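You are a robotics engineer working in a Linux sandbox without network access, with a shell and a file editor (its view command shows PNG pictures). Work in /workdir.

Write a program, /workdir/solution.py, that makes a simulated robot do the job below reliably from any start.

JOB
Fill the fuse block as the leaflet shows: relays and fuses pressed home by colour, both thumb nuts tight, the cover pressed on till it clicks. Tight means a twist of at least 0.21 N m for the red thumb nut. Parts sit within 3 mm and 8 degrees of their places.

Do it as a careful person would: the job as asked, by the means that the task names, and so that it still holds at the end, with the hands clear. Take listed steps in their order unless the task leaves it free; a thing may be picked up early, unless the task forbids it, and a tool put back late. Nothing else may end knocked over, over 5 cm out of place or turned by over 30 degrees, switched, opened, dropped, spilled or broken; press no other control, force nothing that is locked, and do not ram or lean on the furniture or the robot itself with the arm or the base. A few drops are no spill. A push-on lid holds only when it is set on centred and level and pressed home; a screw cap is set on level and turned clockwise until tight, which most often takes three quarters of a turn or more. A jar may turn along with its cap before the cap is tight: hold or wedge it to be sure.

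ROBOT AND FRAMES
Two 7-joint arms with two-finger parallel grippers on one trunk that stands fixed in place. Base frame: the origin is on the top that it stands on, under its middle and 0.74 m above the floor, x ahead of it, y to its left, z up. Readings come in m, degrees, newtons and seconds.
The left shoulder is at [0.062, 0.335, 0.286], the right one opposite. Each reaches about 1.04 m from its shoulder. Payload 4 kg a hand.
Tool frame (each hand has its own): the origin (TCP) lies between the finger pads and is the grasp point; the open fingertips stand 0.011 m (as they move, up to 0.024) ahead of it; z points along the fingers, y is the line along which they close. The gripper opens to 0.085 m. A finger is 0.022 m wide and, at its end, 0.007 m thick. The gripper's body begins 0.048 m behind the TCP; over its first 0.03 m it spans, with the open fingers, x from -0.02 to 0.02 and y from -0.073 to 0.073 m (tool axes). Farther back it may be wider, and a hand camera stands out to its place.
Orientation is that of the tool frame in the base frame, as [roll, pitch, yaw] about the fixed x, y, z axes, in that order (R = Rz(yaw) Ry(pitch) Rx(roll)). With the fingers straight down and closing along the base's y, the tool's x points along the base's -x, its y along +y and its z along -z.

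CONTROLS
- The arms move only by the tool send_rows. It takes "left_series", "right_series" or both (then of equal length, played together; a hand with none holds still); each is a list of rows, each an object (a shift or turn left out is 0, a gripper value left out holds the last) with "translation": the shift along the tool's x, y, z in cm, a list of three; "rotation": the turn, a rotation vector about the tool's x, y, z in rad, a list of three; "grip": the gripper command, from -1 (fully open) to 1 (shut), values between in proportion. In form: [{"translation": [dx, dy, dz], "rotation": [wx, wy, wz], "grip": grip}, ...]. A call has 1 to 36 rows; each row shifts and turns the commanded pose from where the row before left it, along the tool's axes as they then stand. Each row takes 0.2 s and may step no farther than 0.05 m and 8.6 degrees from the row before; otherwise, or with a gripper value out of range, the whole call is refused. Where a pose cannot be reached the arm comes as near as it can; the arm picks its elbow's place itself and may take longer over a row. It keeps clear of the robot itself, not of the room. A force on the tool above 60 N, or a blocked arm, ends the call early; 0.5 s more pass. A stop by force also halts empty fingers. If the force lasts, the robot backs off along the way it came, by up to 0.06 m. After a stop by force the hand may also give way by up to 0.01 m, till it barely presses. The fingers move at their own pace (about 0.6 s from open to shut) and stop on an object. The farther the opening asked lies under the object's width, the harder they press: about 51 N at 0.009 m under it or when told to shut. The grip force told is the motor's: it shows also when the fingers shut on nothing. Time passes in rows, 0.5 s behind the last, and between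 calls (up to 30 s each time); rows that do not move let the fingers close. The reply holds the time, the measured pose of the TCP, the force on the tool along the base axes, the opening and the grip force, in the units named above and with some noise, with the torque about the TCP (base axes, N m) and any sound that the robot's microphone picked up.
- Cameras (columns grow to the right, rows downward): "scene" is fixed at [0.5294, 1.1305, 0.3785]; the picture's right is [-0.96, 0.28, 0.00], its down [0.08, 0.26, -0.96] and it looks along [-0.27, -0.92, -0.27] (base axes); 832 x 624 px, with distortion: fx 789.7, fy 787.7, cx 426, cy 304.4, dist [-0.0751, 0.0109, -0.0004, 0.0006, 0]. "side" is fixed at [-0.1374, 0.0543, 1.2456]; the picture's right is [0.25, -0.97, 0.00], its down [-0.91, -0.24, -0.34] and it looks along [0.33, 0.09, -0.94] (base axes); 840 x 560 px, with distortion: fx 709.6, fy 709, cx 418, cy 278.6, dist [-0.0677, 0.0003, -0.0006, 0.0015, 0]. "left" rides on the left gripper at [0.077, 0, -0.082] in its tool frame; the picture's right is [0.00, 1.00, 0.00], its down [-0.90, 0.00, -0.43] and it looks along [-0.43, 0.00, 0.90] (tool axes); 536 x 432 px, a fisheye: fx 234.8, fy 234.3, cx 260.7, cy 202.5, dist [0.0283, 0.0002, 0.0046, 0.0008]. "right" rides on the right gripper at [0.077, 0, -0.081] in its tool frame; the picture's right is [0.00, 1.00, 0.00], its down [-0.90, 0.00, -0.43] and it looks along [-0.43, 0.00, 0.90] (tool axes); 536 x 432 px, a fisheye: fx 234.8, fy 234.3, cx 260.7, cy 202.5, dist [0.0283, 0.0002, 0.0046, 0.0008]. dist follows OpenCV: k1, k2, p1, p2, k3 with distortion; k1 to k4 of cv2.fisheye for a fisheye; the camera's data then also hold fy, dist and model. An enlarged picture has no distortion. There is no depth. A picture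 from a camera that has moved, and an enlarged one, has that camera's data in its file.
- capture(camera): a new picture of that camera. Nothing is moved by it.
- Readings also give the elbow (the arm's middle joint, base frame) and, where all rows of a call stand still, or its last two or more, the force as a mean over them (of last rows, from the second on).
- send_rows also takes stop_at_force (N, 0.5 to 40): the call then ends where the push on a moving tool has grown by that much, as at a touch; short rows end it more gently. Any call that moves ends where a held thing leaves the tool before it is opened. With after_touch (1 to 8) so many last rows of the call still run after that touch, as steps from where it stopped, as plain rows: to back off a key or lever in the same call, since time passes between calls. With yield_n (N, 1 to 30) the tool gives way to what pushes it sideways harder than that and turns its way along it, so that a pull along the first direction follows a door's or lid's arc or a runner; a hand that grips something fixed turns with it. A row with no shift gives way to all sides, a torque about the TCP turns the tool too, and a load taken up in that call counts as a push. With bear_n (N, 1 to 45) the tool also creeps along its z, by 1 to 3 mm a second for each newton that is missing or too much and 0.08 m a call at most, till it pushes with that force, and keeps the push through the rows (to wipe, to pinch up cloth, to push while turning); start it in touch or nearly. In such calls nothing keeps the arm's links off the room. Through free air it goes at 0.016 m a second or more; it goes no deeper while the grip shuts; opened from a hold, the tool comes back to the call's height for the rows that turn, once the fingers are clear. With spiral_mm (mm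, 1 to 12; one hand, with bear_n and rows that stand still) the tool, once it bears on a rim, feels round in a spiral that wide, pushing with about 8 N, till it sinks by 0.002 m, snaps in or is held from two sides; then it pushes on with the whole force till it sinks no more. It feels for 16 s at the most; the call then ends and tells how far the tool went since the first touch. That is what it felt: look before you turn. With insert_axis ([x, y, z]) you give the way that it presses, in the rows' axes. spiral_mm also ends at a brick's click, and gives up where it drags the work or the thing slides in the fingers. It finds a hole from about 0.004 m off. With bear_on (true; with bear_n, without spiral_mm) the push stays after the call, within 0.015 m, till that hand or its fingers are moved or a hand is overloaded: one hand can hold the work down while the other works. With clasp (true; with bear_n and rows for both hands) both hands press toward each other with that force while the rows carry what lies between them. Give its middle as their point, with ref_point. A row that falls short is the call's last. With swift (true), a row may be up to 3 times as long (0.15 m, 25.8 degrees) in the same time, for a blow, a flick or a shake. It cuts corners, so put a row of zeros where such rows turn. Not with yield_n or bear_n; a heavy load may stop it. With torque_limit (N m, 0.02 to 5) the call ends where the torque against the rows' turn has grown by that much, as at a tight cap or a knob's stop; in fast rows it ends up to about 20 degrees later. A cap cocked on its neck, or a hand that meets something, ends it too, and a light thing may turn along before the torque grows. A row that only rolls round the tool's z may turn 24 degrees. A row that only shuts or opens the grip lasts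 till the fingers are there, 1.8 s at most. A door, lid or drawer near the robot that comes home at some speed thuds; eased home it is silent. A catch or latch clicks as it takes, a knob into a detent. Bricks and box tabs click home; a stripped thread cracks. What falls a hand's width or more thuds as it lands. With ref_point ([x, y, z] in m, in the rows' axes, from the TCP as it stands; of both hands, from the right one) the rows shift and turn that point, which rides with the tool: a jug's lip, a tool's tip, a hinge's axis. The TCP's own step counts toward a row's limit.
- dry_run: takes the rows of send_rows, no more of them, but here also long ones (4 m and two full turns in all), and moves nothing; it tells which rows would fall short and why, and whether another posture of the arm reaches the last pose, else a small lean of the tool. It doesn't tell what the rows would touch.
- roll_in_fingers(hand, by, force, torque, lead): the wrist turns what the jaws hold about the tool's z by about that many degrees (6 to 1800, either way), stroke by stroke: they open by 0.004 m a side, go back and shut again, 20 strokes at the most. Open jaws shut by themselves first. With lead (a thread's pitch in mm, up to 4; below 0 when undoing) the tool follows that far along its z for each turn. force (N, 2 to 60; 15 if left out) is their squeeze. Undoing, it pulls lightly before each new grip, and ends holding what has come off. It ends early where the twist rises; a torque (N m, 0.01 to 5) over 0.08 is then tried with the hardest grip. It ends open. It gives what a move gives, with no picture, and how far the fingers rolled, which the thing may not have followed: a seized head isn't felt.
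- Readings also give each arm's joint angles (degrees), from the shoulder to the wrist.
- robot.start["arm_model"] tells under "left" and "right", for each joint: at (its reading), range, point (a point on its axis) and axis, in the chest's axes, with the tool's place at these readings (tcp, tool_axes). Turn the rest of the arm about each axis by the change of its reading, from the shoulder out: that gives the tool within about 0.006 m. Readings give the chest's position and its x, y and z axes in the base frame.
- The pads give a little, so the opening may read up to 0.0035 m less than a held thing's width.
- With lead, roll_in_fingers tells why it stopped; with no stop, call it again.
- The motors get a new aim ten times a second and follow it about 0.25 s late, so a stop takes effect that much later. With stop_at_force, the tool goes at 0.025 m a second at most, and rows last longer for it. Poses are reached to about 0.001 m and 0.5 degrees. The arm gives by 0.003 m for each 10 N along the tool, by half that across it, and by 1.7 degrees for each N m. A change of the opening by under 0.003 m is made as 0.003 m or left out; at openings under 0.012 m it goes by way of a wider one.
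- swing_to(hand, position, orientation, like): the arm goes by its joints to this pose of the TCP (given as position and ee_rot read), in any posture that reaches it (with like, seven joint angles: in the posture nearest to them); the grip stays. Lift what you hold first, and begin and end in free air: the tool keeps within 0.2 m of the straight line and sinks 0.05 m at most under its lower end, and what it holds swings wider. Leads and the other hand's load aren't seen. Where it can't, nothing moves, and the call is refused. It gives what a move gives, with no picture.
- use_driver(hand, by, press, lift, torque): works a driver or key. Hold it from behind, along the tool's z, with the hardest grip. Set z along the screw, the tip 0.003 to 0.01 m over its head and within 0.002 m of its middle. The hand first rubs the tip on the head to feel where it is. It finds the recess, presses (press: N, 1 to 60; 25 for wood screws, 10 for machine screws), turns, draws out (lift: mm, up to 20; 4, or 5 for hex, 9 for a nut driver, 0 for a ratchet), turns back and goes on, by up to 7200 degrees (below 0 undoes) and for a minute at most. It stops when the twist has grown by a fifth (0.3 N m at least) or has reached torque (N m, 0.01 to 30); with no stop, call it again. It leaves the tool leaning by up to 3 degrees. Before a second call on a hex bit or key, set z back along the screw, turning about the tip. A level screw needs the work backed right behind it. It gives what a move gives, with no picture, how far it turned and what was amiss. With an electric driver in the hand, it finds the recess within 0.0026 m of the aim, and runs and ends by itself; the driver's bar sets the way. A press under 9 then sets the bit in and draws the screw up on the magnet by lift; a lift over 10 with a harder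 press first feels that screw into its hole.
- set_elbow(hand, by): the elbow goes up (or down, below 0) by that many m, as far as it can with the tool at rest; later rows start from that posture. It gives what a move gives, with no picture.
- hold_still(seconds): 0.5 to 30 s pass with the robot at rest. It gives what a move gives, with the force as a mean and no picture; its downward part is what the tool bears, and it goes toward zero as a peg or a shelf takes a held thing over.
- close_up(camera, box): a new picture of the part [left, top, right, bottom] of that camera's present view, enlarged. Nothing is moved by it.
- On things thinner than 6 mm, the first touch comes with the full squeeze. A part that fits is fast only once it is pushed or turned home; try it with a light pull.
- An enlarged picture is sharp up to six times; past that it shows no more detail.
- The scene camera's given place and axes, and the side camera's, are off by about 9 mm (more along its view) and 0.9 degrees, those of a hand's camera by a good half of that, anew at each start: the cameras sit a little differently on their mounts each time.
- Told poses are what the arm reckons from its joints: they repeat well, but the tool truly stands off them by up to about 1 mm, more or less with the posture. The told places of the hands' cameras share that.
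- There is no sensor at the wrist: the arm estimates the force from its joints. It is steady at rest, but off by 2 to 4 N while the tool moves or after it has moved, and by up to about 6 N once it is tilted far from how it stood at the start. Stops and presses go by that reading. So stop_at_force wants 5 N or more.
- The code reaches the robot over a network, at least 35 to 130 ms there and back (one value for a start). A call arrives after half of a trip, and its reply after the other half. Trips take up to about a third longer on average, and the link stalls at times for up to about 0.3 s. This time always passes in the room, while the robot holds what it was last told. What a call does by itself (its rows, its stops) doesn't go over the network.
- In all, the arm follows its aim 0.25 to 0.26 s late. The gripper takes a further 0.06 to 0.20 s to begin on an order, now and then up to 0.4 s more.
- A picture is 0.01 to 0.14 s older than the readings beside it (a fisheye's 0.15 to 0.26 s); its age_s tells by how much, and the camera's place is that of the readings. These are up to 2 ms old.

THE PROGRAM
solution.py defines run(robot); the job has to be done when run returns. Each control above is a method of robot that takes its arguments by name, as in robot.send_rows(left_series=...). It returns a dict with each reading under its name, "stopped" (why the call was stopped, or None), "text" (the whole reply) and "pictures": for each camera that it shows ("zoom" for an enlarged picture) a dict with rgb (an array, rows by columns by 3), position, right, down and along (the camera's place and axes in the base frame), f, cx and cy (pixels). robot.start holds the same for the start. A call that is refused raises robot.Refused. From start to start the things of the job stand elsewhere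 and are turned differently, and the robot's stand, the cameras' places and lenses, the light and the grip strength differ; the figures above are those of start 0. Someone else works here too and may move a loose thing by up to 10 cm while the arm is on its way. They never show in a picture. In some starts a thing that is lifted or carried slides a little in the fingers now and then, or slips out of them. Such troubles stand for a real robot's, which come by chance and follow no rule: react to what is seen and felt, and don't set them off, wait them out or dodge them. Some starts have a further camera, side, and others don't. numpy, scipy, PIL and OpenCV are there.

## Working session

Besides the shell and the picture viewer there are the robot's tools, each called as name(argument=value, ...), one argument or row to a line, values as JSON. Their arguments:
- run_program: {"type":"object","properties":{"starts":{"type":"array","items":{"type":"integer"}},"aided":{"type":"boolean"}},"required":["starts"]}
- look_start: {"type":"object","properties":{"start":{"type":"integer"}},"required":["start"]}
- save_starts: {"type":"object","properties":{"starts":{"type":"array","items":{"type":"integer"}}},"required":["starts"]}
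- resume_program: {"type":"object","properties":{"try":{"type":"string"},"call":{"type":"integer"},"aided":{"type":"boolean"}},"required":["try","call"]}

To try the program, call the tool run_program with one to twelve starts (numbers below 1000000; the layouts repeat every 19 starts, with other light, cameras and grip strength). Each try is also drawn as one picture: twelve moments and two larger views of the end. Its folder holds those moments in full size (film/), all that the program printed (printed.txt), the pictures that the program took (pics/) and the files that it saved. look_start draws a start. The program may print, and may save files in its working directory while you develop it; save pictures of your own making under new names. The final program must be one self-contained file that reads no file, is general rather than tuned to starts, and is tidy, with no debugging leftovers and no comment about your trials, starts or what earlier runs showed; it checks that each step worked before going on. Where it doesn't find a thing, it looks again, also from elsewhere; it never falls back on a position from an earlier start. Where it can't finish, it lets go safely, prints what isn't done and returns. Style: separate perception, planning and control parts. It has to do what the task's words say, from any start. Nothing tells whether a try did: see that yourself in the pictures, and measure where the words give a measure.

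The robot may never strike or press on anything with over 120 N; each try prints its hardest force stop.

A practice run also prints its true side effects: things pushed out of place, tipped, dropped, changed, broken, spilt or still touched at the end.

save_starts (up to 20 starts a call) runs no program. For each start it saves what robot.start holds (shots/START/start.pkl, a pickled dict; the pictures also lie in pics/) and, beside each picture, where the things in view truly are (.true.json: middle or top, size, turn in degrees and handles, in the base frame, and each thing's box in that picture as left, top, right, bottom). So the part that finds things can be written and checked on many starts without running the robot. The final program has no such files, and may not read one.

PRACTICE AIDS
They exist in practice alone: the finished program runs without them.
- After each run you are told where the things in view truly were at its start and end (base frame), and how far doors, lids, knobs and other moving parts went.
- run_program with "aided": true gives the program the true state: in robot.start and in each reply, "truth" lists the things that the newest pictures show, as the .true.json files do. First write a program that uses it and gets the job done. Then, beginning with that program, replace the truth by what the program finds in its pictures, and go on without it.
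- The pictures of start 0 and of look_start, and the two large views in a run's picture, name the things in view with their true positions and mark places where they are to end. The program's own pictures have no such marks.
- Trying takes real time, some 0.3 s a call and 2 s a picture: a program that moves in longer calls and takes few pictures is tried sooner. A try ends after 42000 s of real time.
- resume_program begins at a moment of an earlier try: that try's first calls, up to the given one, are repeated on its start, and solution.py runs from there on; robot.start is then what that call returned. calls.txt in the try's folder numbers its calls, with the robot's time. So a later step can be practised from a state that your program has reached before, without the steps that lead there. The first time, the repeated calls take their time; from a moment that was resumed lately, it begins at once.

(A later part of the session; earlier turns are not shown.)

run_program(
  starts=[134,135,136,140,144,147],
  aided=true,
)

```text
start 134: the program ran to its end; ended at 2147 s after 1000 calls; force stops 0; side effects: none; picture: runs/041_start134/film.png
truly, at the start (base frame, m): main fuse middle [0.352, -0.202, 0.028], turned -89.0 degrees; black plug-in relay middle [0.4, -0.118, 0.025], turned -89.0 degrees; grey plug-in relay middle [0.398, -0.022, 0.025], turned -89.0 degrees; green plug-in relay middle [0.401, -0.166, 0.025], turned -89.0 degrees; black plug-in relay middle [0.402, -0.214, 0.025], turned -89.0 degrees; grey plug-in relay middle [0.399, -0.07, 0.025], turned -89.0 degrees; orange maxi fuse middle [0.342, -0.103, 0.023], turned -89.0 degrees; blue maxi fuse middle [0.34, -0.019, 0.023], turned -89.0 degrees; green maxi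 fuse middle [0.343, -0.145, 0.023], turned -89.0 degrees; red maxi fuse middle [0.341, -0.061, 0.023], turned -89.0 degrees; red blade fuse middle [0.112, -0.057, 0.002], turned -159.0 degrees; blue blade fuse middle [0.189, 0.123, 0.002], turned 91.0 degrees; beige blade fuse middle [0.083, -0.129, 0.002], turned 154.0 degrees; yellow blade fuse middle [0.138, 0.133, 0.002], turned -146.0 degrees; blue blade fuse middle [0.286, -0.132, 0.021], turned -89.0 degrees; green blade fuse middle [0.354, 0.097, 0.002], turned -8.0 degrees
truly, at the end (base frame, m): main fuse middle [0.277, 0.159, 0.045], turned 90.0 degrees; black plug-in relay middle [0.359, 0.336, 0.055], turned -90.0 degrees; grey plug-in relay middle [0.359, 0.144, 0.055], turned -90.0 degrees; green plug-in relay middle [0.359, 0.24, 0.055], turned -90.0 degrees; black plug-in relay middle [0.359, 0.192, 0.056], turned -90.0 degrees; grey plug-in relay middle [0.359, 0.288, 0.055], turned -90.0 degrees; orange maxi fuse middle [0.3, 0.343, 0.054], turned -90.0 degrees; blue maxi fuse middle [0.3, 0.304, 0.054], turned -90.0 degrees; green maxi fuse middle [0.3, 0.265, 0.054], turned -90.0 degrees; red maxi fuse middle [0.323, 0.218, 0.045], turned -131.0 degrees; red blade fuse middle [0.263, 0.349, 0.046], turned 90.0 degrees; blue blade fuse middle [0.263, 0.245, 0.047], turned 90.0 degrees; beige blade fuse middle [0.263, 0.297, 0.046], turned 90.0 degrees; yellow blade fuse middle [0.263, 0.271, 0.047], turned 90.0 degrees; blue blade fuse middle [0.263, 0.323, 0.047], turned -90.0 degrees; green blade fuse middle [0.263, 0.219, 0.046], turned 90.0 degrees
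teal main fuse (125 A): the teal main fuse has slipped out of the right hand
grey relay (FUEL): the grey relay has slipped out of the left hand
red maxi fuse (50 A): the red maxi fuse has slipped out of the right hand
red maxi fuse (50 A): the fingers find no room at the part
red maxi fuse (50 A): the fingers find no room at the part
red maxi fuse (50 A): the fingers find no room at the part
red maxi fuse (50 A): the fingers find no room at the part
red maxi fuse (50 A): the fingers find no room at the part
red maxi fuse (50 A): the fingers find no room at the part
red maxi fuse (50 A): the fingers find no room at the part
red maxi fuse (50 A): the fingers find no room at the part
red maxi fuse (50 A): the fingers find no room at the part
red maxi fuse (50 A): the fingers find no room at the part
red maxi fuse (50 A): the fingers find no room at the part
blue blade fuse (15 A): the blue blade fuse has slipped out of the right hand
beige blade fuse (5 A): the part is not where it seemed to be
beige blade fuse (5 A): no such part is to be seen
yellow blade fuse (20 A): the part is not where it seemed to be
Not done: red maxi fuse (50 A), black cover (top)

start 135: the program ran to its end; ended at 1991 s after 938 calls; force stops 0; side effects: none; picture: runs/041_start135/film.png
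truly, at the start (base frame, m): main fuse middle [0.385, -0.223, 0.028], turned -85.0 degrees; black plug-in relay middle [0.428, -0.135, 0.025], turned -85.0 degrees; grey plug-in relay middle [0.419, -0.04, 0.025], turned -85.0 degrees; green plug-in relay middle [0.432, -0.183, 0.025], turned -85.0 degrees; black plug-in relay middle [0.436, -0.231, 0.025], turned -85.0 degrees; grey plug-in relay middle [0.424, -0.087, 0.025], turned -85.0 degrees; orange maxi fuse middle [0.369, -0.124, 0.023], turned -85.0 degrees; blue maxi fuse middle [0.361, -0.041, 0.023], turned -85.0 degrees; green maxi fuse middle [0.372, -0.166, 0.023], turned -85.0 degrees; red maxi fuse middle [0.365, -0.082, 0.023], turned -85.0 degrees; red blade fuse middle [0.09, -0.051, 0.002], turned -125.0 degrees; blue blade fuse middle [0.367, 0.041, 0.002], turned -41.0 degrees; beige blade fuse middle [0.318, -0.186, 0.021], turned -85.0 degrees; yellow blade fuse middle [0.277, 0.037, 0.002], turned -15.0 degrees; blue blade fuse middle [0.121, -0.101, 0.002], turned 174.0 degrees; green blade fuse middle [0.128, 0.075, 0.002], turned -57.0 degrees
truly, at the end (base frame, m): main fuse middle [0.277, 0.109, 0.045], turned -90.0 degrees; black plug-in relay middle [0.359, 0.142, 0.055], turned -90.0 degrees; grey plug-in relay middle [0.359, 0.238, 0.056], turned -90.0 degrees; green plug-in relay middle [0.359, 0.19, 0.055], turned -90.0 degrees; black plug-in relay middle [0.359, 0.286, 0.055], turned -90.0 degrees; grey plug-in relay middle [0.359, 0.094, 0.055], turned -90.0 degrees; orange maxi fuse middle [0.3, 0.293, 0.054], turned -90.0 degrees; blue maxi fuse middle [0.3, 0.254, 0.054], turned -90.0 degrees; green maxi fuse middle [0.3, 0.215, 0.054], turned -90.0 degrees;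 red maxi fuse middle [0.3, 0.176, 0.054], turned -90.0 degrees; red blade fuse middle [0.263, 0.299, 0.046], turned 90.0 degrees; blue blade fuse middle [0.263, 0.195, 0.047], turned 90.0 degrees; beige blade fuse middle [0.263, 0.247, 0.046], turned -90.0 degrees; yellow blade fuse middle [0.263, 0.221, 0.047], turned 90.0 degrees; blue blade fuse middle [0.263, 0.273, 0.046], turned 90.0 degrees; green blade fuse middle [0.263, 0.169, 0.047], turned 90.0 degrees
red thumb nut (inner stud): the red thumb nut has slipped out of the left hand
black relay (MAIN): the black relay has slipped out of the left hand
blue maxi fuse (60 A): the blue maxi fuse has slipped out of the right hand
blue blade fuse (15 A): the blue blade fuse has slipped out of the right hand
The fuse block is filled and covered.

start 136: the program ran to its end; ended at 2508 s after 1194 calls; force stops 0; side effects: none; picture: runs/041_start136/film.png
truly, at the start (base frame, m): main fuse middle [0.333, -0.156, 0.028], turned -90.0 degrees; black plug-in relay middle [0.383, -0.072, 0.025], turned -90.0 degrees; grey plug-in relay middle [0.417, 0.085, 0.014], turned 153.0 degrees; green plug-in relay middle [0.383, -0.12, 0.025], turned -90.0 degrees; black plug-in relay middle [0.383, -0.168, 0.025], turned -90.0 degrees; grey plug-in relay middle [0.383, -0.024, 0.025], turned -90.0 degrees; orange maxi fuse middle [0.325, -0.056, 0.023], turned -90.0 degrees; blue maxi fuse middle [0.325, 0.028, 0.023], turned -90.0 degrees; green maxi fuse middle [0.325, -0.098, 0.023], turned -90.0 degrees; red maxi fuse middle [0.325, -0.014, 0.023], turned -90.0 degrees; red blade fuse middle [0.269, -0.055, 0.021], turned -90.0 degrees; blue blade fuse middle [0.137, 0.128, 0.002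], turned -174.0 degrees; beige blade fuse middle [0.09, -0.099, 0.002], turned 114.0 degrees; yellow blade fuse middle [0.131, 0.036, 0.002], turned 21.0 degrees; blue blade fuse middle [0.196, -0.113, 0.002], turned 176.0 degrees; green blade fuse middle [0.174, -0.018, 0.002], turned -175.0 degrees
truly, at the end (base frame, m): main fuse middle [0.277, 0.159, 0.045], turned -90.0 degrees; black plug-in relay middle [0.359, 0.336, 0.055], turned -90.0 degrees; grey plug-in relay middle [0.359, 0.288, 0.055], turned -90.0 degrees; green plug-in relay middle [0.359, 0.24, 0.055], turned -90.0 degrees; black plug-in relay middle [0.359, 0.192, 0.055], turned -90.0 degrees; grey plug-in relay middle [0.327, 0.304, 0.057], turned -178.0 degrees; orange maxi fuse middle [0.3, 0.343, 0.054], turned -90.0 degrees; blue maxi fuse middle [0.3, 0.304, 0.054], turned -90.0 degrees; green maxi fuse middle [0.328, 0.264, 0.038], turned 124.0 degrees; red maxi fuse middle [0.3, 0.226, 0.054], turned -90.0 degrees; red blade fuse middle [0.263, 0.349, 0.046], turned -90.0 degrees; blue blade fuse middle [0.263, 0.245, 0.047], turned 90.0 degrees; beige blade fuse middle [0.263, 0.297, 0.047], turned 90.0 degrees; yellow blade fuse middle [0.263, 0.271, 0.046], turned 90.0 degrees; blue blade fuse middle [0.263, 0.323, 0.046], turned 90.0 degrees; green blade fuse middle [0.281, 0.229, 0.036], turned 96.0 degrees
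red thumb nut (inner stud): the red thumb nut has slipped out of the left hand
grey relay (FUEL): the grey relay has slipped out of the left hand
grey relay (SPARK): no such part is to be seen
grey relay (SPARK): no such part is to be seen
blue maxi fuse (60 A): the right arm was stopped: stopped (right hand): the held thing left the tool; the commanded pose is now the measured one
blue maxi fuse (60 A): the left arm was stopped: stopped (left hand): the held thing left the tool; the commanded pose is now the measured one
green maxi fuse (30 A): the green maxi fuse has slipped out of the right hand
green maxi fuse (30 A): the fingers find no room at the part
green maxi fuse (30 A): the fingers find no room at the part
green maxi fuse (30 A): the fingers find no room at the part
green maxi fuse (30 A): the fingers find no room at the part
green maxi fuse (30 A): the fingers find no room at the part
green maxi fuse (30 A): the fingers find no room at the part
green maxi fuse (30 A): the fingers find no room at the part
green maxi fuse (30 A): the fingers find no room at the part
green maxi fuse (30 A): the fingers find no room at the part
green maxi fuse (30 A): the fingers find no room at the part
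green maxi fuse (30 A): the fingers find no room at the part
green blade fuse (30 A): the green blade fuse has slipped out of the right hand
green blade fuse (30 A): the fingers find no room at the part
green blade fuse (30 A): the fingers find no room at the part
green blade fuse (30 A): the fingers find no room at the part
green blade fuse (30 A): the fingers find no room at the part
green blade fuse (30 A): the fingers find no room at the part
green blade fuse (30 A): the fingers find no room at the part
ABORT too many setbacks

start 140: the program ran to its end; ended at 2048 s after 945 calls; force stops 0; side effects: none; picture: runs/041_start140/film.png
truly, at the start (base frame, m): main fuse middle [0.333, -0.156, 0.028], turned -90.0 degrees; black plug-in relay middle [0.383, -0.072, 0.025], turned -90.0 degrees; grey plug-in relay middle [0.383, 0.024, 0.025], turned -90.0 degrees; green plug-in relay middle [0.383, -0.12, 0.025], turned -90.0 degrees; black plug-in relay middle [0.484, -0.158, 0.014], turned -45.0 degrees; grey plug-in relay middle [0.481, 0.026, 0.014], turned -50.0 degrees; orange maxi fuse middle [0.325, -0.056, 0.023], turned -90.0 degrees; blue maxi fuse middle [0.325, 0.028, 0.023], turned -90.0 degrees; green maxi fuse middle [0.325, -0.098, 0.023], turned -90.0 degrees; red maxi fuse middle [0.325, -0.014, 0.023], turned -90.0 degrees; red blade fuse middle [0.126, -0.038, 0.002], turned 103.0 degrees; blue blade fuse middle [0.15, 0.091, 0.002], turned -31.0 degrees; beige blade fuse middle [0.103, -0.095, 0.002], turned 23.0 degrees; yellow blade fuse middle [0.099, 0.082, 0.002], turned 51.0 degrees; blue blade fuse middle [0.078, -0.029, 0.002], turned 78.0 degrees; green blade fuse middle [0.269, -0.026, 0.021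], turned -90.0 degrees
truly, at the end (base frame, m): main fuse middle [0.277, 0.159, 0.045], turned -90.0 degrees; black plug-in relay middle [0.359, 0.336, 0.057], turned -90.0 degrees; grey plug-in relay middle [0.359, 0.288, 0.056], turned -90.0 degrees; green plug-in relay middle [0.359, 0.24, 0.055], turned -90.0 degrees; black plug-in relay middle [0.359, 0.192, 0.055], turned -90.0 degrees; grey plug-in relay middle [0.359, 0.144, 0.055], turned -90.0 degrees; orange maxi fuse middle [0.3, 0.343, 0.054], turned -90.0 degrees; blue maxi fuse middle [0.3, 0.304, 0.054], turned -90.0 degrees; green maxi fuse middle [0.3, 0.265, 0.054], turned -90.0 degrees; red maxi fuse middle [0.3, 0.226, 0.054], turned -90.0 degrees; red blade fuse middle [0.263, 0.349, 0.046], turned 90.0 degrees; blue blade fuse middle [0.263, 0.323, 0.047], turned 90.0 degrees; beige blade fuse middle [0.263, 0.297, 0.046], turned 90.0 degrees; yellow blade fuse middle [0.263, 0.271, 0.046], turned -90.0 degrees; blue blade fuse middle [0.263, 0.245, 0.046], turned 90.0 degrees; green blade fuse middle [0.263, 0.219, 0.046], turned -90.0 degrees
teal main fuse (125 A): the teal main fuse has slipped out of the left hand
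grey relay (SPARK): the grey relay has slipped out of the left hand
orange maxi fuse (40 A): the orange maxi fuse has slipped out of the right hand
yellow blade fuse (20 A): the yellow blade fuse has slipped out of the left hand
The fuse block is filled and covered.

start 144: the program ran to its end; ended at 572 s after 277 calls; force stops 0; side effects: none; picture: runs/041_start144/film.png
truly, at the start (base frame, m): main fuse middle [0.348, -0.204, 0.028], turned -103.0 degrees; black plug-in relay middle [0.415, -0.133, 0.025], turned -103.0 degrees; grey plug-in relay middle [0.44, 0.018, 0.014], turned 76.0 degrees; green plug-in relay middle [0.405, -0.18, 0.025], turned -103.0 degrees; black plug-in relay middle [0.394, -0.227, 0.025], turned -103.0 degrees; grey plug-in relay middle [0.426, -0.086, 0.025], turned -103.0 degrees; orange maxi fuse middle [0.362, -0.105, 0.023], turned -103.0 degrees; blue maxi fuse middle [0.38, -0.023, 0.023], turned -103.0 degrees; green maxi fuse middle [0.353, -0.146, 0.023], turned -103.0 degrees; red maxi fuse middle [0.371, -0.064, 0.023], turned -103.0 degrees; red blade fuse middle [0.308, -0.091, 0.021], turned -103.0 degrees; blue blade fuse middle [0.175, 0.066, 0.002], turned 64.0 degrees; beige blade fuse middle [0.079, -0.096, 0.002], turned -22.0 degrees; yellow blade fuse middle [0.316, 0.094, 0.002], turned 88.0 degrees; blue blade fuse middle [0.301, -0.12, 0.021], turned -103.0 degrees; green blade fuse middle [0.172, -0.018, 0.002], turned -34.0 degrees
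truly, at the end (base frame, m): main fuse middle [0.277, 0.159, 0.045], turned -90.0 degrees; black plug-in relay middle [0.359, 0.336, 0.055], turned -90.0 degrees; grey plug-in relay middle [0.44, 0.018, 0.014], turned 76.0 degrees; green plug-in relay middle [0.267, -0.021, 0.018], turned -155.0 degrees; black plug-in relay middle [0.394, -0.227, 0.025], turned -103.0 degrees; grey plug-in relay middle [0.359, 0.288, 0.055], turned -90.0 degrees; orange maxi fuse middle [0.362, -0.105, 0.023], turned -103.0 degrees; blue maxi fuse middle [0.38, -0.023, 0.023], turned -103.0 degrees; green maxi fuse middle [0.353, -0.146, 0.023], turned -103.0 degrees; red maxi fuse middle [0.371, -0.064, 0.023], turned -103.0 degrees; red blade fuse middle [0.308, -0.091, 0.021], turned -103.0 degrees; blue blade fuse middle [0.175, 0.066, 0.002], turned 64.0 degrees; beige blade fuse middle [0.079, -0.096, 0.002], turned -22.0 degrees; yellow blade fuse middle [0.316, 0.094, 0.002], turned 88.0 degrees; blue blade fuse middle [0.301, -0.12, 0.021], turned -103.0 degrees; green blade fuse middle [0.172, -0.018, 0.002], turned -34.0 degrees
red thumb nut (inner stud): the red thumb nut has slipped out of the left hand
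red thumb nut (inner stud): the right arm finds no free way
red thumb nut (inner stud): the right arm finds no free way
red thumb nut (inner stud): the right arm finds no free way
red thumb nut (inner stud): the right arm finds no free way
red thumb nut (inner stud): the right arm finds no free way
red thumb nut (outer stud): the right arm finds no free way
red thumb nut (outer stud): the right arm finds no free way
red thumb nut (outer stud): the right arm finds no free way
red thumb nut (outer stud): the right arm finds no free way
red thumb nut (outer stud): the right arm finds no free way
red thumb nut (outer stud): the right arm finds no free way
red thumb nut (inner stud): the right arm finds no free way
red thumb nut (inner stud): the right arm finds no free way
red thumb nut (inner stud): the right arm finds no free way
red thumb nut (inner stud): the right arm finds no free way
red thumb nut (inner stud): the right arm finds no free way
red thumb nut (inner stud): the right arm finds no free way
red thumb nut (outer stud): the right arm finds no free way
red thumb nut (outer stud): the right arm finds no free way
red thumb nut (outer stud): the right arm finds no free way
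red thumb nut (outer stud): the right arm finds no free way
red thumb nut (outer stud): the right arm finds no free way
red thumb nut (outer stud): the right arm finds no free way
green relay (FAN): the green relay has slipped out of the left hand
ABORT too many setbacks

start 147: the program ran to its end; ended at 1877 s after 898 calls; force stops 0; side effects: none; picture: runs/041_start147/film.png
truly, at the start (base frame, m): main fuse middle [0.333, -0.156, 0.028], turned -90.0 degrees; black plug-in relay middle [0.383, -0.072, 0.025], turned -90.0 degrees; grey plug-in relay middle [0.476, -0.036, 0.014], turned 162.0 degrees; green plug-in relay middle [0.383, -0.12, 0.025], turned -90.0 degrees; black plug-in relay middle [0.311, -0.241, 0.014], turned 24.0 degrees; grey plug-in relay middle [0.383, -0.024, 0.025], turned -90.0 degrees; orange maxi fuse middle [0.325, -0.056, 0.023], turned -90.0 degrees; blue maxi fuse middle [0.348, 0.082, 0.004], turned -77.0 degrees; green maxi fuse middle [0.325, -0.098, 0.023], turned -90.0 degrees; red maxi fuse middle [0.325, -0.014, 0.023], turned -90.0 degrees; red blade fuse middle [0.15, 0.065, 0.002], turned -156.0 degrees; blue blade fuse middle [0.118, 0.185, 0.002], turned 9.0 degrees; beige blade fuse middle [0.269, -0.113, 0.021], turned -90.0 degrees; yellow blade fuse middle [0.211, 0.09, 0.002], turned -25.0 degrees; blue blade fuse middle [0.099, 0.027, 0.002], turned 31.0 degrees; green blade fuse middle [0.269, -0.026, 0.021], turned -90.0 degrees
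truly, at the end (base frame, m): main fuse middle [0.277, 0.158, 0.045], turned -90.0 degrees; black plug-in relay middle [0.359, 0.336, 0.055], turned -90.0 degrees; grey plug-in relay middle [0.359, 0.144, 0.056], turned -90.0 degrees; green plug-in relay middle [0.359, 0.24, 0.055], turned -90.0 degrees; black plug-in relay middle [0.359, 0.192, 0.055], turned -89.0 degrees; grey plug-in relay middle [0.359, 0.288, 0.056], turned -90.0 degrees; orange maxi fuse middle [0.3, 0.343, 0.056], turned 90.0 degrees; blue maxi fuse middle [0.3, 0.304, 0.054], turned 90.0 degrees; green maxi fuse middle [0.3, 0.265, 0.054], turned -90.0 degrees; red maxi fuse middle [0.3, 0.226, 0.054], turned -90.0 degrees; red blade fuse middle [0.278, 0.34, 0.036], turned 82.0 degrees; blue blade fuse middle [0.263, 0.323, 0.047], turned 90.0 degrees; beige blade fuse middle [0.263, 0.297, 0.046], turned -90.0 degrees; yellow blade fuse middle [0.263, 0.271, 0.047], turned 90.0 degrees; blue blade fuse middle [0.263, 0.245, 0.046], turned 90.0 degrees; green blade fuse middle [0.263, 0.219, 0.046], turned -90.0 degrees
red thumb nut (outer stud): the red thumb nut has slipped out of the right hand
red thumb nut (outer stud): the part has been lost from sight
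green relay (FAN): the green relay has slipped out of the left hand
black relay (START): the left arm was stopped: stopped (left hand): the held thing left the tool; the commanded pose is now the measured one
orange maxi fuse (40 A): the orange maxi fuse has slipped out of the right hand
red blade fuse (10 A): the red blade fuse has slipped out of the left hand
red blade fuse (10 A): the fingers find no room at the part
red blade fuse (10 A): the fingers find no room at the part
red blade fuse (10 A): the fingers find no room at the part
red blade fuse (10 A): the fingers find no room at the part
red blade fuse (10 A): the fingers find no room at the part
red blade fuse (10 A): the fingers find no room at the part
red blade fuse (10 A): the fingers find no room at the part
red blade fuse (10 A): the fingers find no room at the part
red blade fuse (10 A): the fingers find no room at the part
red blade fuse (10 A): the fingers find no room at the part
red blade fuse (10 A): the fingers find no room at the part
Not done: red blade fuse (10 A), black cover (top)
```

```bash
cd /workdir; ./lg 041_start140 170 'snapshot|held err' | grep -A22 'black relay (MAIN): [lr]' | head -26; echo; ./lg 041_start147 170 'snapshot|held err|measure_load' | grep -A34 'DROP orange' | head -44; grep -h DROP runs/041*/log.txt | wc -l
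```

```text
#205 t699 v46 pick_for == black relay (MAIN): left fit at [ 0.382 -0.072  0.03 ] q0.91 up 1.00 lean 0 gripcost 0.2 
#214 t711 v48 shut left w 28.0 for 28.0
#218 t719 v49 measure_load left 1 moved [-0.5  0.5  1.1] ang 0.5 q 0.92
#218 t719 v49 line_up MAIN left lean 0 block [ 0.1 -0.4  0. ]
#220 t722 v49     send_rows left bear_n=10 F [-2.9, 3.8, 8.8] w 0.028
#221 t724 v49 lowered [-0.2  0.9  5.4]
#222 t725 v49    press 12 [ 0.1  0.1 -0.4] [-1.8, 1.5, 11.8]
#223 t726 v49    press 20 [ 0.   0.1 -1.9] [-2.3, 1.0, 18.1]
#224 t728 v49     send_rows left F [-1.3, 0.7, 21.2] w 0.028 heard: snap
#224 t728 v49    press 27 [-0.2  0.  -5. ] [-1.3, 0.7, 21.2]
#228 t732 v50 look_at black relay off [-0.   0.9 -0.3] ang 0.5 q 0.94
#228 t732 v50 pick_for == grey relay (FUEL): left fit at [0.382 0.024 0.031] q0.75 up 1.00 lean 0 gripcost 0.2 
#237 t746 v52 shut left w 28.0 for 28.0
#241 t752 v53 measure_load left 1 moved [-0.7  0.3  1. ] ang 2.1 q 0.91
#241 t752 v53 line_up FUEL left lean 0 block [ 0.3 -0.2  0. ]
#243 t756 v53     send_rows left bear_n=10 F [-2.2, 2.4, 8.3] w 0.028
#244 t757 v53 lowered [-0.2 -0.   6.4]
#245 t758 v53    press 12 [-0.2  0.  -0.8] [0.2, 2.6, 11.6]
#246 t760 v53    press 20 [-0.4  0.  -2.1] [0.0, 3.0, 20.2]
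#247 t761 v53    press 27 [-0.2  0.1 -3.5] [0.5, 3.1, 25.4]
#248 t763 v53     send_rows left F [1.1, 3.4, 27.5] w 0.028 heard: snap
#248 t763 v53    press 33 [-0.2  0.2 -6.7] [1.1, 3.4, 27.5]
#252 t768 v54 look_at grey relay off [-0.1  0.5  0. ] ang 3.0 q 0.93

#449 t1092 v90 DROP orange maxi fuse (40 A) [0.271 0.341 0.131]
#451 t1094 v90 PRINT orange maxi fuse (40 A): the orange maxi fuse has slipped out of the right hand
#457 t1102 v92 pick_for == orange maxi fuse (40 A): right pass at [0.266 0.403 0.011] q0.87 up -1.00 lean 15 gripcost 3.0 
#467 t1119 v94 shut right w 8.1 for 8.0
#482 t1145 v98 shut left w 8.7 for 8.9
#488 t1157 v99 line_up 40 A left lean 0 block [ 0.4 -0.2  0. ]
#490 t1161 v99     send_rows left bear_n=10 F [0.2, -0.6, 6.4] w 0.0087
#491 t1162 v99 lowered [ 0.2 -0.   5.8]
#492 t1163 v99    press 12 [-0.3 -0.2 -1.6] [1.0, -0.5, 11.1]
#493 t1164 v99     send_rows left F [2.1, -2.4, 12.3] w 0.0087 heard: snap
#493 t1164 v99    press 20 [-0.4  0.1 -5.1] [2.1, -2.4, 12.3]
#497 t1168 v100 look_at orange maxi fuse off [ 0.1 -0.1  0.7] ang 0.3 q 0.95
#497 t1168 v100 pick_for == blue maxi fuse (60 A): left drag at [0.342 0.08  0.004] q0.87 up 0.00 lean 0 gripcost 0.0 cpu 7.5
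#508 t1195 v102 pick_for == blue maxi fuse (60 A): left pass at [0.45  0.081 0.004] q0.91 up -0.00 lean 0 gripcost 0.3 
#517 t1206 v104 shut left w 29.1 for 29.3
#530 t1227 v108 shut right w 8.7 for 8.9
#538 t1244 v109 line_up 60 A right lean 0 block [ 0.1 -0.1  0. ]
#540 t1248 v109     send_rows right bear_n=10 F [-1.5, -4.7, 10.1] w 0.0087
#541 t1249 v109 lowered [ 0.2 -0.   8.4]
#542 t1250 v109    press 12 [-0.1 -0.2 -3. ] [-0.6, -0.6, 10.6]
#543 t1252 v109    press 20 [-0.3 -0.2 -4.2] [-0.8, -1.0, 20.4]
#544 t1253 v109     send_rows right F [1.6, 1.5, 22.6] w 0.0087 heard: snap
#544 t1253 v109    press 27 [ 0.2 -0.5 -8.8] [1.6, 1.5, 22.6]
#548 t1258 v110 look_at blue maxi fuse off [ 0.2 -0.2  0.1] ang 0.3 q 0.94
#548 t1258 v110 pick_for == green maxi fuse (30 A): right fit at [ 0.325 -0.099  0.029] q0.90 up 1.00 lean 0 gripcost 0.2 
#557 t1272 v112 shut right w 8.7 for 8.9
#561 t1280 v113 line_up 30 A right lean 0 block [ 0.3 -0.6  0. ]
#563 t1284 v113     send_rows right bear_n=10 F [-1.0, -4.2, 9.9] w 0.0087
#564 t1284 v113 lowered [0.5 0.6 9. ]
#565 t1286 v113    press 12 [-0.2 -0.6 -3.3] [0.1, -0.4, 10.7]
#566 t1288 v113    press 20 [-0.2 -0.4 -4.7] [-0.1, -2.0, 21.1]
#567 t1289 v113     send_rows right F [0.0, -0.9, 22.5] w 0.0087 heard: snap
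#567 t1289 v113    press 27 [-0.3 -0.6 -9.4] [0.0, -0.9, 22.5]
#571 t1293 v114 look_at green maxi fuse off [-0.   0.3 -0.1] ang 0.3 q 0.92
#571 t1293 v114 pick_for == red maxi fuse (50 A): right fit at [ 0.325 -0.015  0.029] q1.00 up 1.00 lean 0 gripcost 0.2 
22
```

```bash
cd /workdir && for s in 134 135 136 140 144 147; do echo "== $s"; ./lg 041_start$s 150 'snapshot|held err|measure_load|   press|REFUSED' | grep -A4 DROP | grep -E "DROP|pick_for" ; done; cat src/42_route.py
```

```text
== 134
#88 t162 v26 DROP teal main fuse (125 A) [0.301 0.145 0.115]
#128 t232 v38 pick_for == teal main fuse (125 A): right fit at [0.302 0.146 0.04 ] q0.85 up 1.00 lean 29 gripcost 10.7 
#254 t800 v56 DROP grey relay (FUEL) [0.379 0.274 0.13 ]
#262 t811 v58 pick_for == grey relay (FUEL): left fit at [ 0.399 -0.07   0.03 ] q0.90 up 1.00 lean 0 gripcost 0.2 
#455 t1107 v92 DROP red maxi fuse (50 A) [0.304 0.217 0.13 ]
#608 t1476 v129 DROP blue blade fuse (15 A) [0.248 0.33  0.119]
#616 t1489 v131 pick_for == blue blade fuse (15 A): right pass at [0.246 0.334 0.037] q0.88 up -0.00 lean 0 gripcost 4.1 
== 135
#136 t289 v36 DROP red thumb nut (inner stud) [0.251 0.139 0.124]
#144 t298 v38 pick_for == red thumb nut (inner stud): right fit at [0.251 0.138 0.043] q0.95 up 1.00 lean 0 gripcost 1.6 
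#221 t782 v48 DROP black relay (MAIN) [0.378 0.272 0.13 ]
#229 t792 v50 pick_for == black relay (MAIN): left fit at [ 0.435 -0.231  0.03 ] q0.87 up 1.00 lean 0 gripcost 0.2 
#423 t1092 v83 DROP blue maxi fuse (60 A) [0.3   0.269 0.131]
#440 t1113 v88 pick_for == blue maxi fuse (60 A): right drag at [0.318 0.095 0.038] q0.94 up 0.01 lean 0 gripcost 0.0 cpu 8.7
#451 t1145 v90 pick_for == blue maxi fuse (60 A): left pass at [0.317 0.035 0.004] q0.92 up 0.00 lean 0 gripcost 0.8 
#818 t1803 v155 DROP blue blade fuse (15 A) [0.238 0.203 0.12 ]
#826 t1814 v157 pick_for == blue blade fuse (15 A): right pass at [0.211 0.243 0.003] q0.89 up -0.00 lean 0 gripcost 4.1 
== 136
#91 t185 v24 DROP red thumb nut (inner stud) [0.247 0.182 0.124]
#99 t194 v26 pick_for == red thumb nut (inner stud): right fit at [0.246 0.184 0.043] q0.88 up 1.00 lean 0 gripcost 0.7 
#198 t688 v40 DROP grey relay (FUEL) [0.361 0.307 0.13 ]
#346 t928 v88 pick_for == grey relay (FUEL): right pass at [0.422 0.082 0.014] q0.82 up -0.00 lean 0 gripcost 0.2 
#787 t1651 v201 DROP green maxi fuse (30 A) [0.311 0.257 0.13 ]
#1148 t2398 v273 DROP green blade fuse (30 A) [0.283 0.228 0.12 ]
== 140
#95 t184 v27 DROP teal main fuse (125 A) [0.294 0.175 0.114]
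#103 t194 v29 pick_for == teal main fuse (125 A): left pass at [0.324 0.177 0.042] q0.69 up 0.02 lean 0 gripcost 2.6 
#107 t202 v30 pick_for == teal main fuse (125 A): left pass at [0.325 0.177 0.043] q0.72 up 0.07 lean 15 gripcost 10.2 
#341 t913 v72 DROP grey relay (SPARK) [0.38  0.118 0.13 ]
#396 t1010 v88 pick_for == grey relay (SPARK): right drag at [0.6   0.058 0.014] q0.83 up 0.01 lean 20 gripcost 3.3 cpu 14.2
#411 t1067 v90 pick_for == grey relay (SPARK): left pass at [0.575 0.015 0.014] q0.87 up 0.00 lean 0 gripcost 0.1 
#471 t1182 v100 DROP orange maxi fuse (40 A) [0.317 0.327 0.131]
#482 t1197 v103 pick_for == orange maxi fuse (40 A): left pass at [0.392 0.471 0.004] q0.92 up 0.01 lean 0 gripcost 0.4 
#769 t1740 v156 DROP yellow blade fuse (20 A) [0.262 0.269 0.119]
#783 t1757 v160 pick_for == yellow blade fuse (20 A): left pass at [0.202 0.091 0.003] q0.79 up -0.00 lean 0 gripcost 4.1 
== 144
#91 t177 v24 DROP red thumb nut (inner stud) [0.274 0.199 0.124]
#99 t187 v26 pick_for == red thumb nut (inner stud): right pass at [0.323 0.262 0.046] q0.80 up 0.61 lean 30 gripcost 10.5 
#104 t200 v27 pick_for == red thumb nut (inner stud): right pass at [0.323 0.262 0.046] q0.80 up 0.61 lean 30 gripcost 10.5 
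#275 t570 v59 DROP green relay (FAN) [0.352 0.264 0.131]
== 147
#160 t460 v38 DROP red thumb nut (outer stud) [0.25  0.118 0.124]
#168 t469 v40 pick_for == red thumb nut (outer stud): right drag at [0.272 0.068 0.012] q0.82 up 0.60 lean 0 gripcost 0.0 cpu 6.1
#184 t503 v44 pick_for == red thumb nut (outer stud): left pass at [0.263 0.075 0.012] q0.89 up 0.59 lean 30 gripcost 5.6 
#300 t856 v62 DROP green relay (FAN) [0.361 0.238 0.13 ]
#308 t866 v64 pick_for == green relay (FAN): left fit at [0.362 0.238 0.066] q0.92 up 1.00 lean 4 gripcost 0.2 
#449 t1092 v90 DROP orange maxi fuse (40 A) [0.271 0.341 0.131]
#457 t1102 v92 pick_for == orange maxi fuse (40 A): right pass at [0.266 0.403 0.011] q0.87 up -1.00 lean 15 gripcost 3.0 
#622 t1380 v124 DROP red blade fuse (10 A) [0.268 0.343 0.12 ]
# ======================================================================================
# Planning: room to move, routes and places to look from
# ======================================================================================

def room(moving, bodies, enough=0.03):
    """The least distance from some bodies to others, but no more than enough."""
    least = enough
    for pair in itertools.product(moving, bodies):
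        (first, first_pose), (second, second_pose) = pair
        apart = np.linalg.norm(carry(first_pose, first.middle) - carry(second_pose, second.middle))
        if apart > first.radius + second.radius + least:
            continue
        for (shape, pose), (other, other_pose) in (pair, pair[::-1]):
            points = carry(invert(other_pose) @ pose, shape.skeleton)
            near = np.all((points > other.bounds[0] - least) & (points < other.bounds[1] + least), 1)
            if near.any():
                least = min(least, other.distances(points[near]).min())
    return least


def lowest(bodies):
    return min(carry(pose, shape.corners)[:, 2].min() for shape, pose in bodies)


def tipped(heading, lean):
    """The turn that tips fingers which point down towards a heading."""
    return turn('z', heading) @ turn('y', -lean) @ turn('z', -heading)


@dataclass
class Stance:
    """A tool pose with the posture that one arm takes for it."""
    arm: 'Arm'
    pose: np.ndarray
    joints: np.ndarray
    strain: float

    @property
    def travel(self):
        return np.abs(self.joints - self.arm.joints).max()


def stance(arm, pose):
    joints, strain = arm.chain.posture(pose)
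    return None if joints is None else Stance(arm, pose, joints, strain)


def arms_apart(first, first_joints, second, second_joints):
    """The least distance between the middle lines of two arms, up to their wrists."""
    a, b = first.chain.spine(first_joints), second.chain.spine(second_joints)
    return np.linalg.norm(a[:, None] - b, axis=2).min()


class Router:
    """Finds ways for one arm between the things, and places from which it sees them."""
    MARGIN = 22 * MM

    def __init__(self, scene):
        self.scene = scene

    def room_at(self, arm, pose, joints, heed_partner=True):
        bodies, partner = self.scene.bodies(), arm.partner
        least = lowest(arm.bodies(pose))
        if heed_partner:
            bodies = bodies + partner.bodies(partner.pose)
            least = min(least, arms_apart(arm, joints, partner, partner.joints) - 0.1)
        return min(least, room(arm.bodies(pose), bodies))

    def routes(self, goal, detours):
        """The free ones among the first so many ways to a goal, as lists of stances to swing through."""
        arm = goal.arm
        ends = Stance(arm, arm.pose, arm.joints, 0), goal
        rooms = [self.room_at(arm, end.pose, end.joints) for end in ends]

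        def is_free(joints):
            pose = arm.chain.forward(joints)[0]
            margins = [least - 0.3 * abs(least) + 0.05 * gap_between(pose, end.pose)[0] for least, end in zip(rooms, ends)]
            return self.room_at(arm, pose, joints) >= min(self.MARGIN, *margins)

        for detour in itertools.islice(self.detours(*ends), detours if rooms[1] > 2 * MM else 0):
            pieces = list(itertools.pairwise([ends[0], *detour, goal]))
            if all(detour) and all(is_free(joints) for a, b in pieces for joints in steps(a.joints, b.joints, 3)):
                yield [leg for a, b in pieces for leg in self.legs(a, b)]

    @staticmethod
    def detours(start, goal):
        """Lists of stances to go by, from none to far-fetched ones; None stands for one out of reach."""
        arm, chance = goal.arm, np.random.default_rng(0)

        def raised(pose, height):
            return stance(arm, shift(z=max(height - pose[2, 3], 0.03)) @ pose)

        yield []
        for height in (0.22, 0.34):
            yield [raised(between(start.pose, goal.pose, 0.5), height)]
            yield [raised(start.pose, height)]
            yield [raised(goal.pose, height)]
            yield [raised(start.pose, height), raised(goal.pose, height)]
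        while True:
            spot = chance.uniform([0.25, -0.1, 0.2], [0.55, 0.6, 0.5]) * [1, arm.outward, 1]
            aside = stance(arm, downward(spot, chance.uniform(-120, 120)))
            yield [aside]
            yield [stance(arm, backed(start.pose, 0.08)), aside, stance(arm, backed(goal.pose, 0.08))]

    @staticmethod
    def legs(start, end):
        """Split a swing until the tool stays near the straight line in each piece."""
        chain = end.arm.chain
        joints = (start.joints + end.joints) / 2
        middle = Stance(end.arm, chain.forward(joints)[0], joints, 0)
        ends = np.array([start.pose[:3, 3], end.pose[:3, 3]])
        if np.linalg.norm(middle.pose[:3, 3] - ends.mean(0)) < 0.12 and middle.pose[2, 3] > ends[:, 2].min() - 0.03:
            return [end]
        return Router.legs(start, middle) + Router.legs(middle, end)

    def viewpoints(self, arms, target, distance, cost=None):
        """Stances from which a camera sees the target from that far, the handiest first."""
        options = []
        for arm, yaw, lean, slant in itertools.product(arms, range(0, 360, 30), (0, 18, -18, 36), (20, 0)):
            away = target - arm.chain.shoulder
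            pose = tipped(np.degrees(np.arctan2(away[1], away[0])), lean) @ downward((0, 0, 0), yaw)
            sight = (pose @ turn('y', -slant))[:3, 2]
            pose[:3, 3] = target - distance * sight - carry(pose, NOMINAL_MOUNT[:3, 3])
            option = stance(arm, pose)
            if option and option.strain < 9:
                total = option.strain + option.travel / 40 + 8 * (1 + sight[2]) + (cost(pose, sight) if cost else 0)
                options.append((total, len(options), option))
        for _, _, option in sorted(options):
            eye = carry(option.pose, NOMINAL_MOUNT[:3, 3])
            if (lowest(option.arm.bodies(option.pose)) > 0.09
                    and self.room_at(option.arm, option.pose, option.joints, False) >= self.MARGIN
                    and not hidden(target[None] + 0.02 * UP, eye, self.scene.fixtures).any()):
                yield option


def steps(start, end, stride):
    """Evenly spaced postures after start, up to end."""
    return np.linspace(start, end, int(np.abs(end - start).max() // stride) + 2)[1:]
```

```bash
cd /workdir && ls && wc -l src/*.py
```

```text
bak
base.py
build.py
cal14.npy
dev
dim.py
dump.py
dv.py
ed.py
final.py
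kin.py
kin2.py
lg
lib.py
meas.py
mont.py
old
pics
py
runs
scenes
shots
showv.py
solution.py
src
start0
sweep.py
v
    32 src/00_head.py
    71 src/10_frames.py
   251 src/20_things.py
    23 src/22_hand.py
    92 src/30_view.py
   143 src/32_fit.py
   137 src/34_overview.py
    87 src/36_slots.py
   305 src/38_parts.py
    48 src/39_scene.py
   102 src/40_kin.py
   138 src/42_route.py
   391 src/44_grips.py
   186 src/60_control.py
   208 src/70_survey.py
   214 src/72_handling.py
   182 src/74_fitting.py
    72 src/80_job.py
  2682 total
```

```bash
cd /workdir && cat src/80_job.py
```

```text
# ======================================================================================
# The job
# ======================================================================================

POOR_DATA = (ArithmeticError, LookupError, ValueError, cv2.error)   # what a picture that shows too little may lead to


class Job:
    """Fills the seats in the leaflet's order, trying each again after a setback."""
    ATTEMPTS = 6

    def __init__(self, robot):
        self.link = Link(robot)
        self.arms = left, right = Arm(self.link, 'left'), Arm(self.link, 'right')
        left.partner, right.partner = right, left
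        self.scene = Scene([(TRUNK, UPRIGHT), *((ARM_BASE, shift(*arm.chain.shoulder[:2])) for arm in self.arms)])
        self.mover, self.planner = Mover(self.arms, self.scene), Planner(self.arms, self.scene)
        self.surveyor = Surveyor(self.arms, self.scene, self.mover)
        self.handler = Handler(self.scene, self.planner, self.mover, self.surveyor)
        self.fitter = Fitter(self.scene, self.planner, self.mover, self.handler)

    def do(self):
        if self.persist('survey', self.surveyor.begin):
            for _, step in itertools.groupby(SEATS, key=lambda seat: seat.kind):
                for seat in filter(self.is_due, list(step) * 2):
                    self.persist(str(seat), functools.partial(self.fill, seat))
                    self.persist(str(seat), functools.partial(self.empty_hands, seat))
        self.persist('hands', self.clear_hands)
        undone = [str(seat) for seat in SEATS if seat not in self.scene.fitted]
        print('Not done: ' + ', '.join(undone) if undone else 'The fuse block is filled and covered.')

    def is_due(self, seat):
        return seat not in self.scene.fitted and all(other in self.scene.fitted for other in beneath(seat))

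    def persist(self, label, step):
        """Tells whether a step worked out in one of its attempts."""
        for _ in range(self.ATTEMPTS):
            try:
                step()
                return True
            except (Setback, *POOR_DATA) as setback:
                note('TRACE', _tb.format_exc() if not isinstance(setback, Setback) else '')
                print(f'{label}: {setback}')
                self.surveyor.in_doubt = True
        return False

    def fill(self, seat):
        trouble_spot = self.link.busy.pose[:3, 3]
        self.empty_hands(seat)
        if self.surveyor.find(seat, trouble_spot):
            self.fitter.fill(seat)
        else:
            print(f'{seat}: no such part is to be seen')

    def empty_hands(self, seat):
        for arm in self.arms:
            if arm.holding:
                self.handler.set_down(arm, seat)
            arm.load = None

    def clear_hands(self):
        for arm in self.arms:
            self.mover.go(arm.home)


def beneath(seat):
    """The seats that have to be filled before a seat can be."""
    return [other for other in SEATS[:SEATS.index(seat)] if seat.kind is COVER or seat.kind is NUT and other.kind is MAIN]


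def run(robot):
    Job(robot).do()
```

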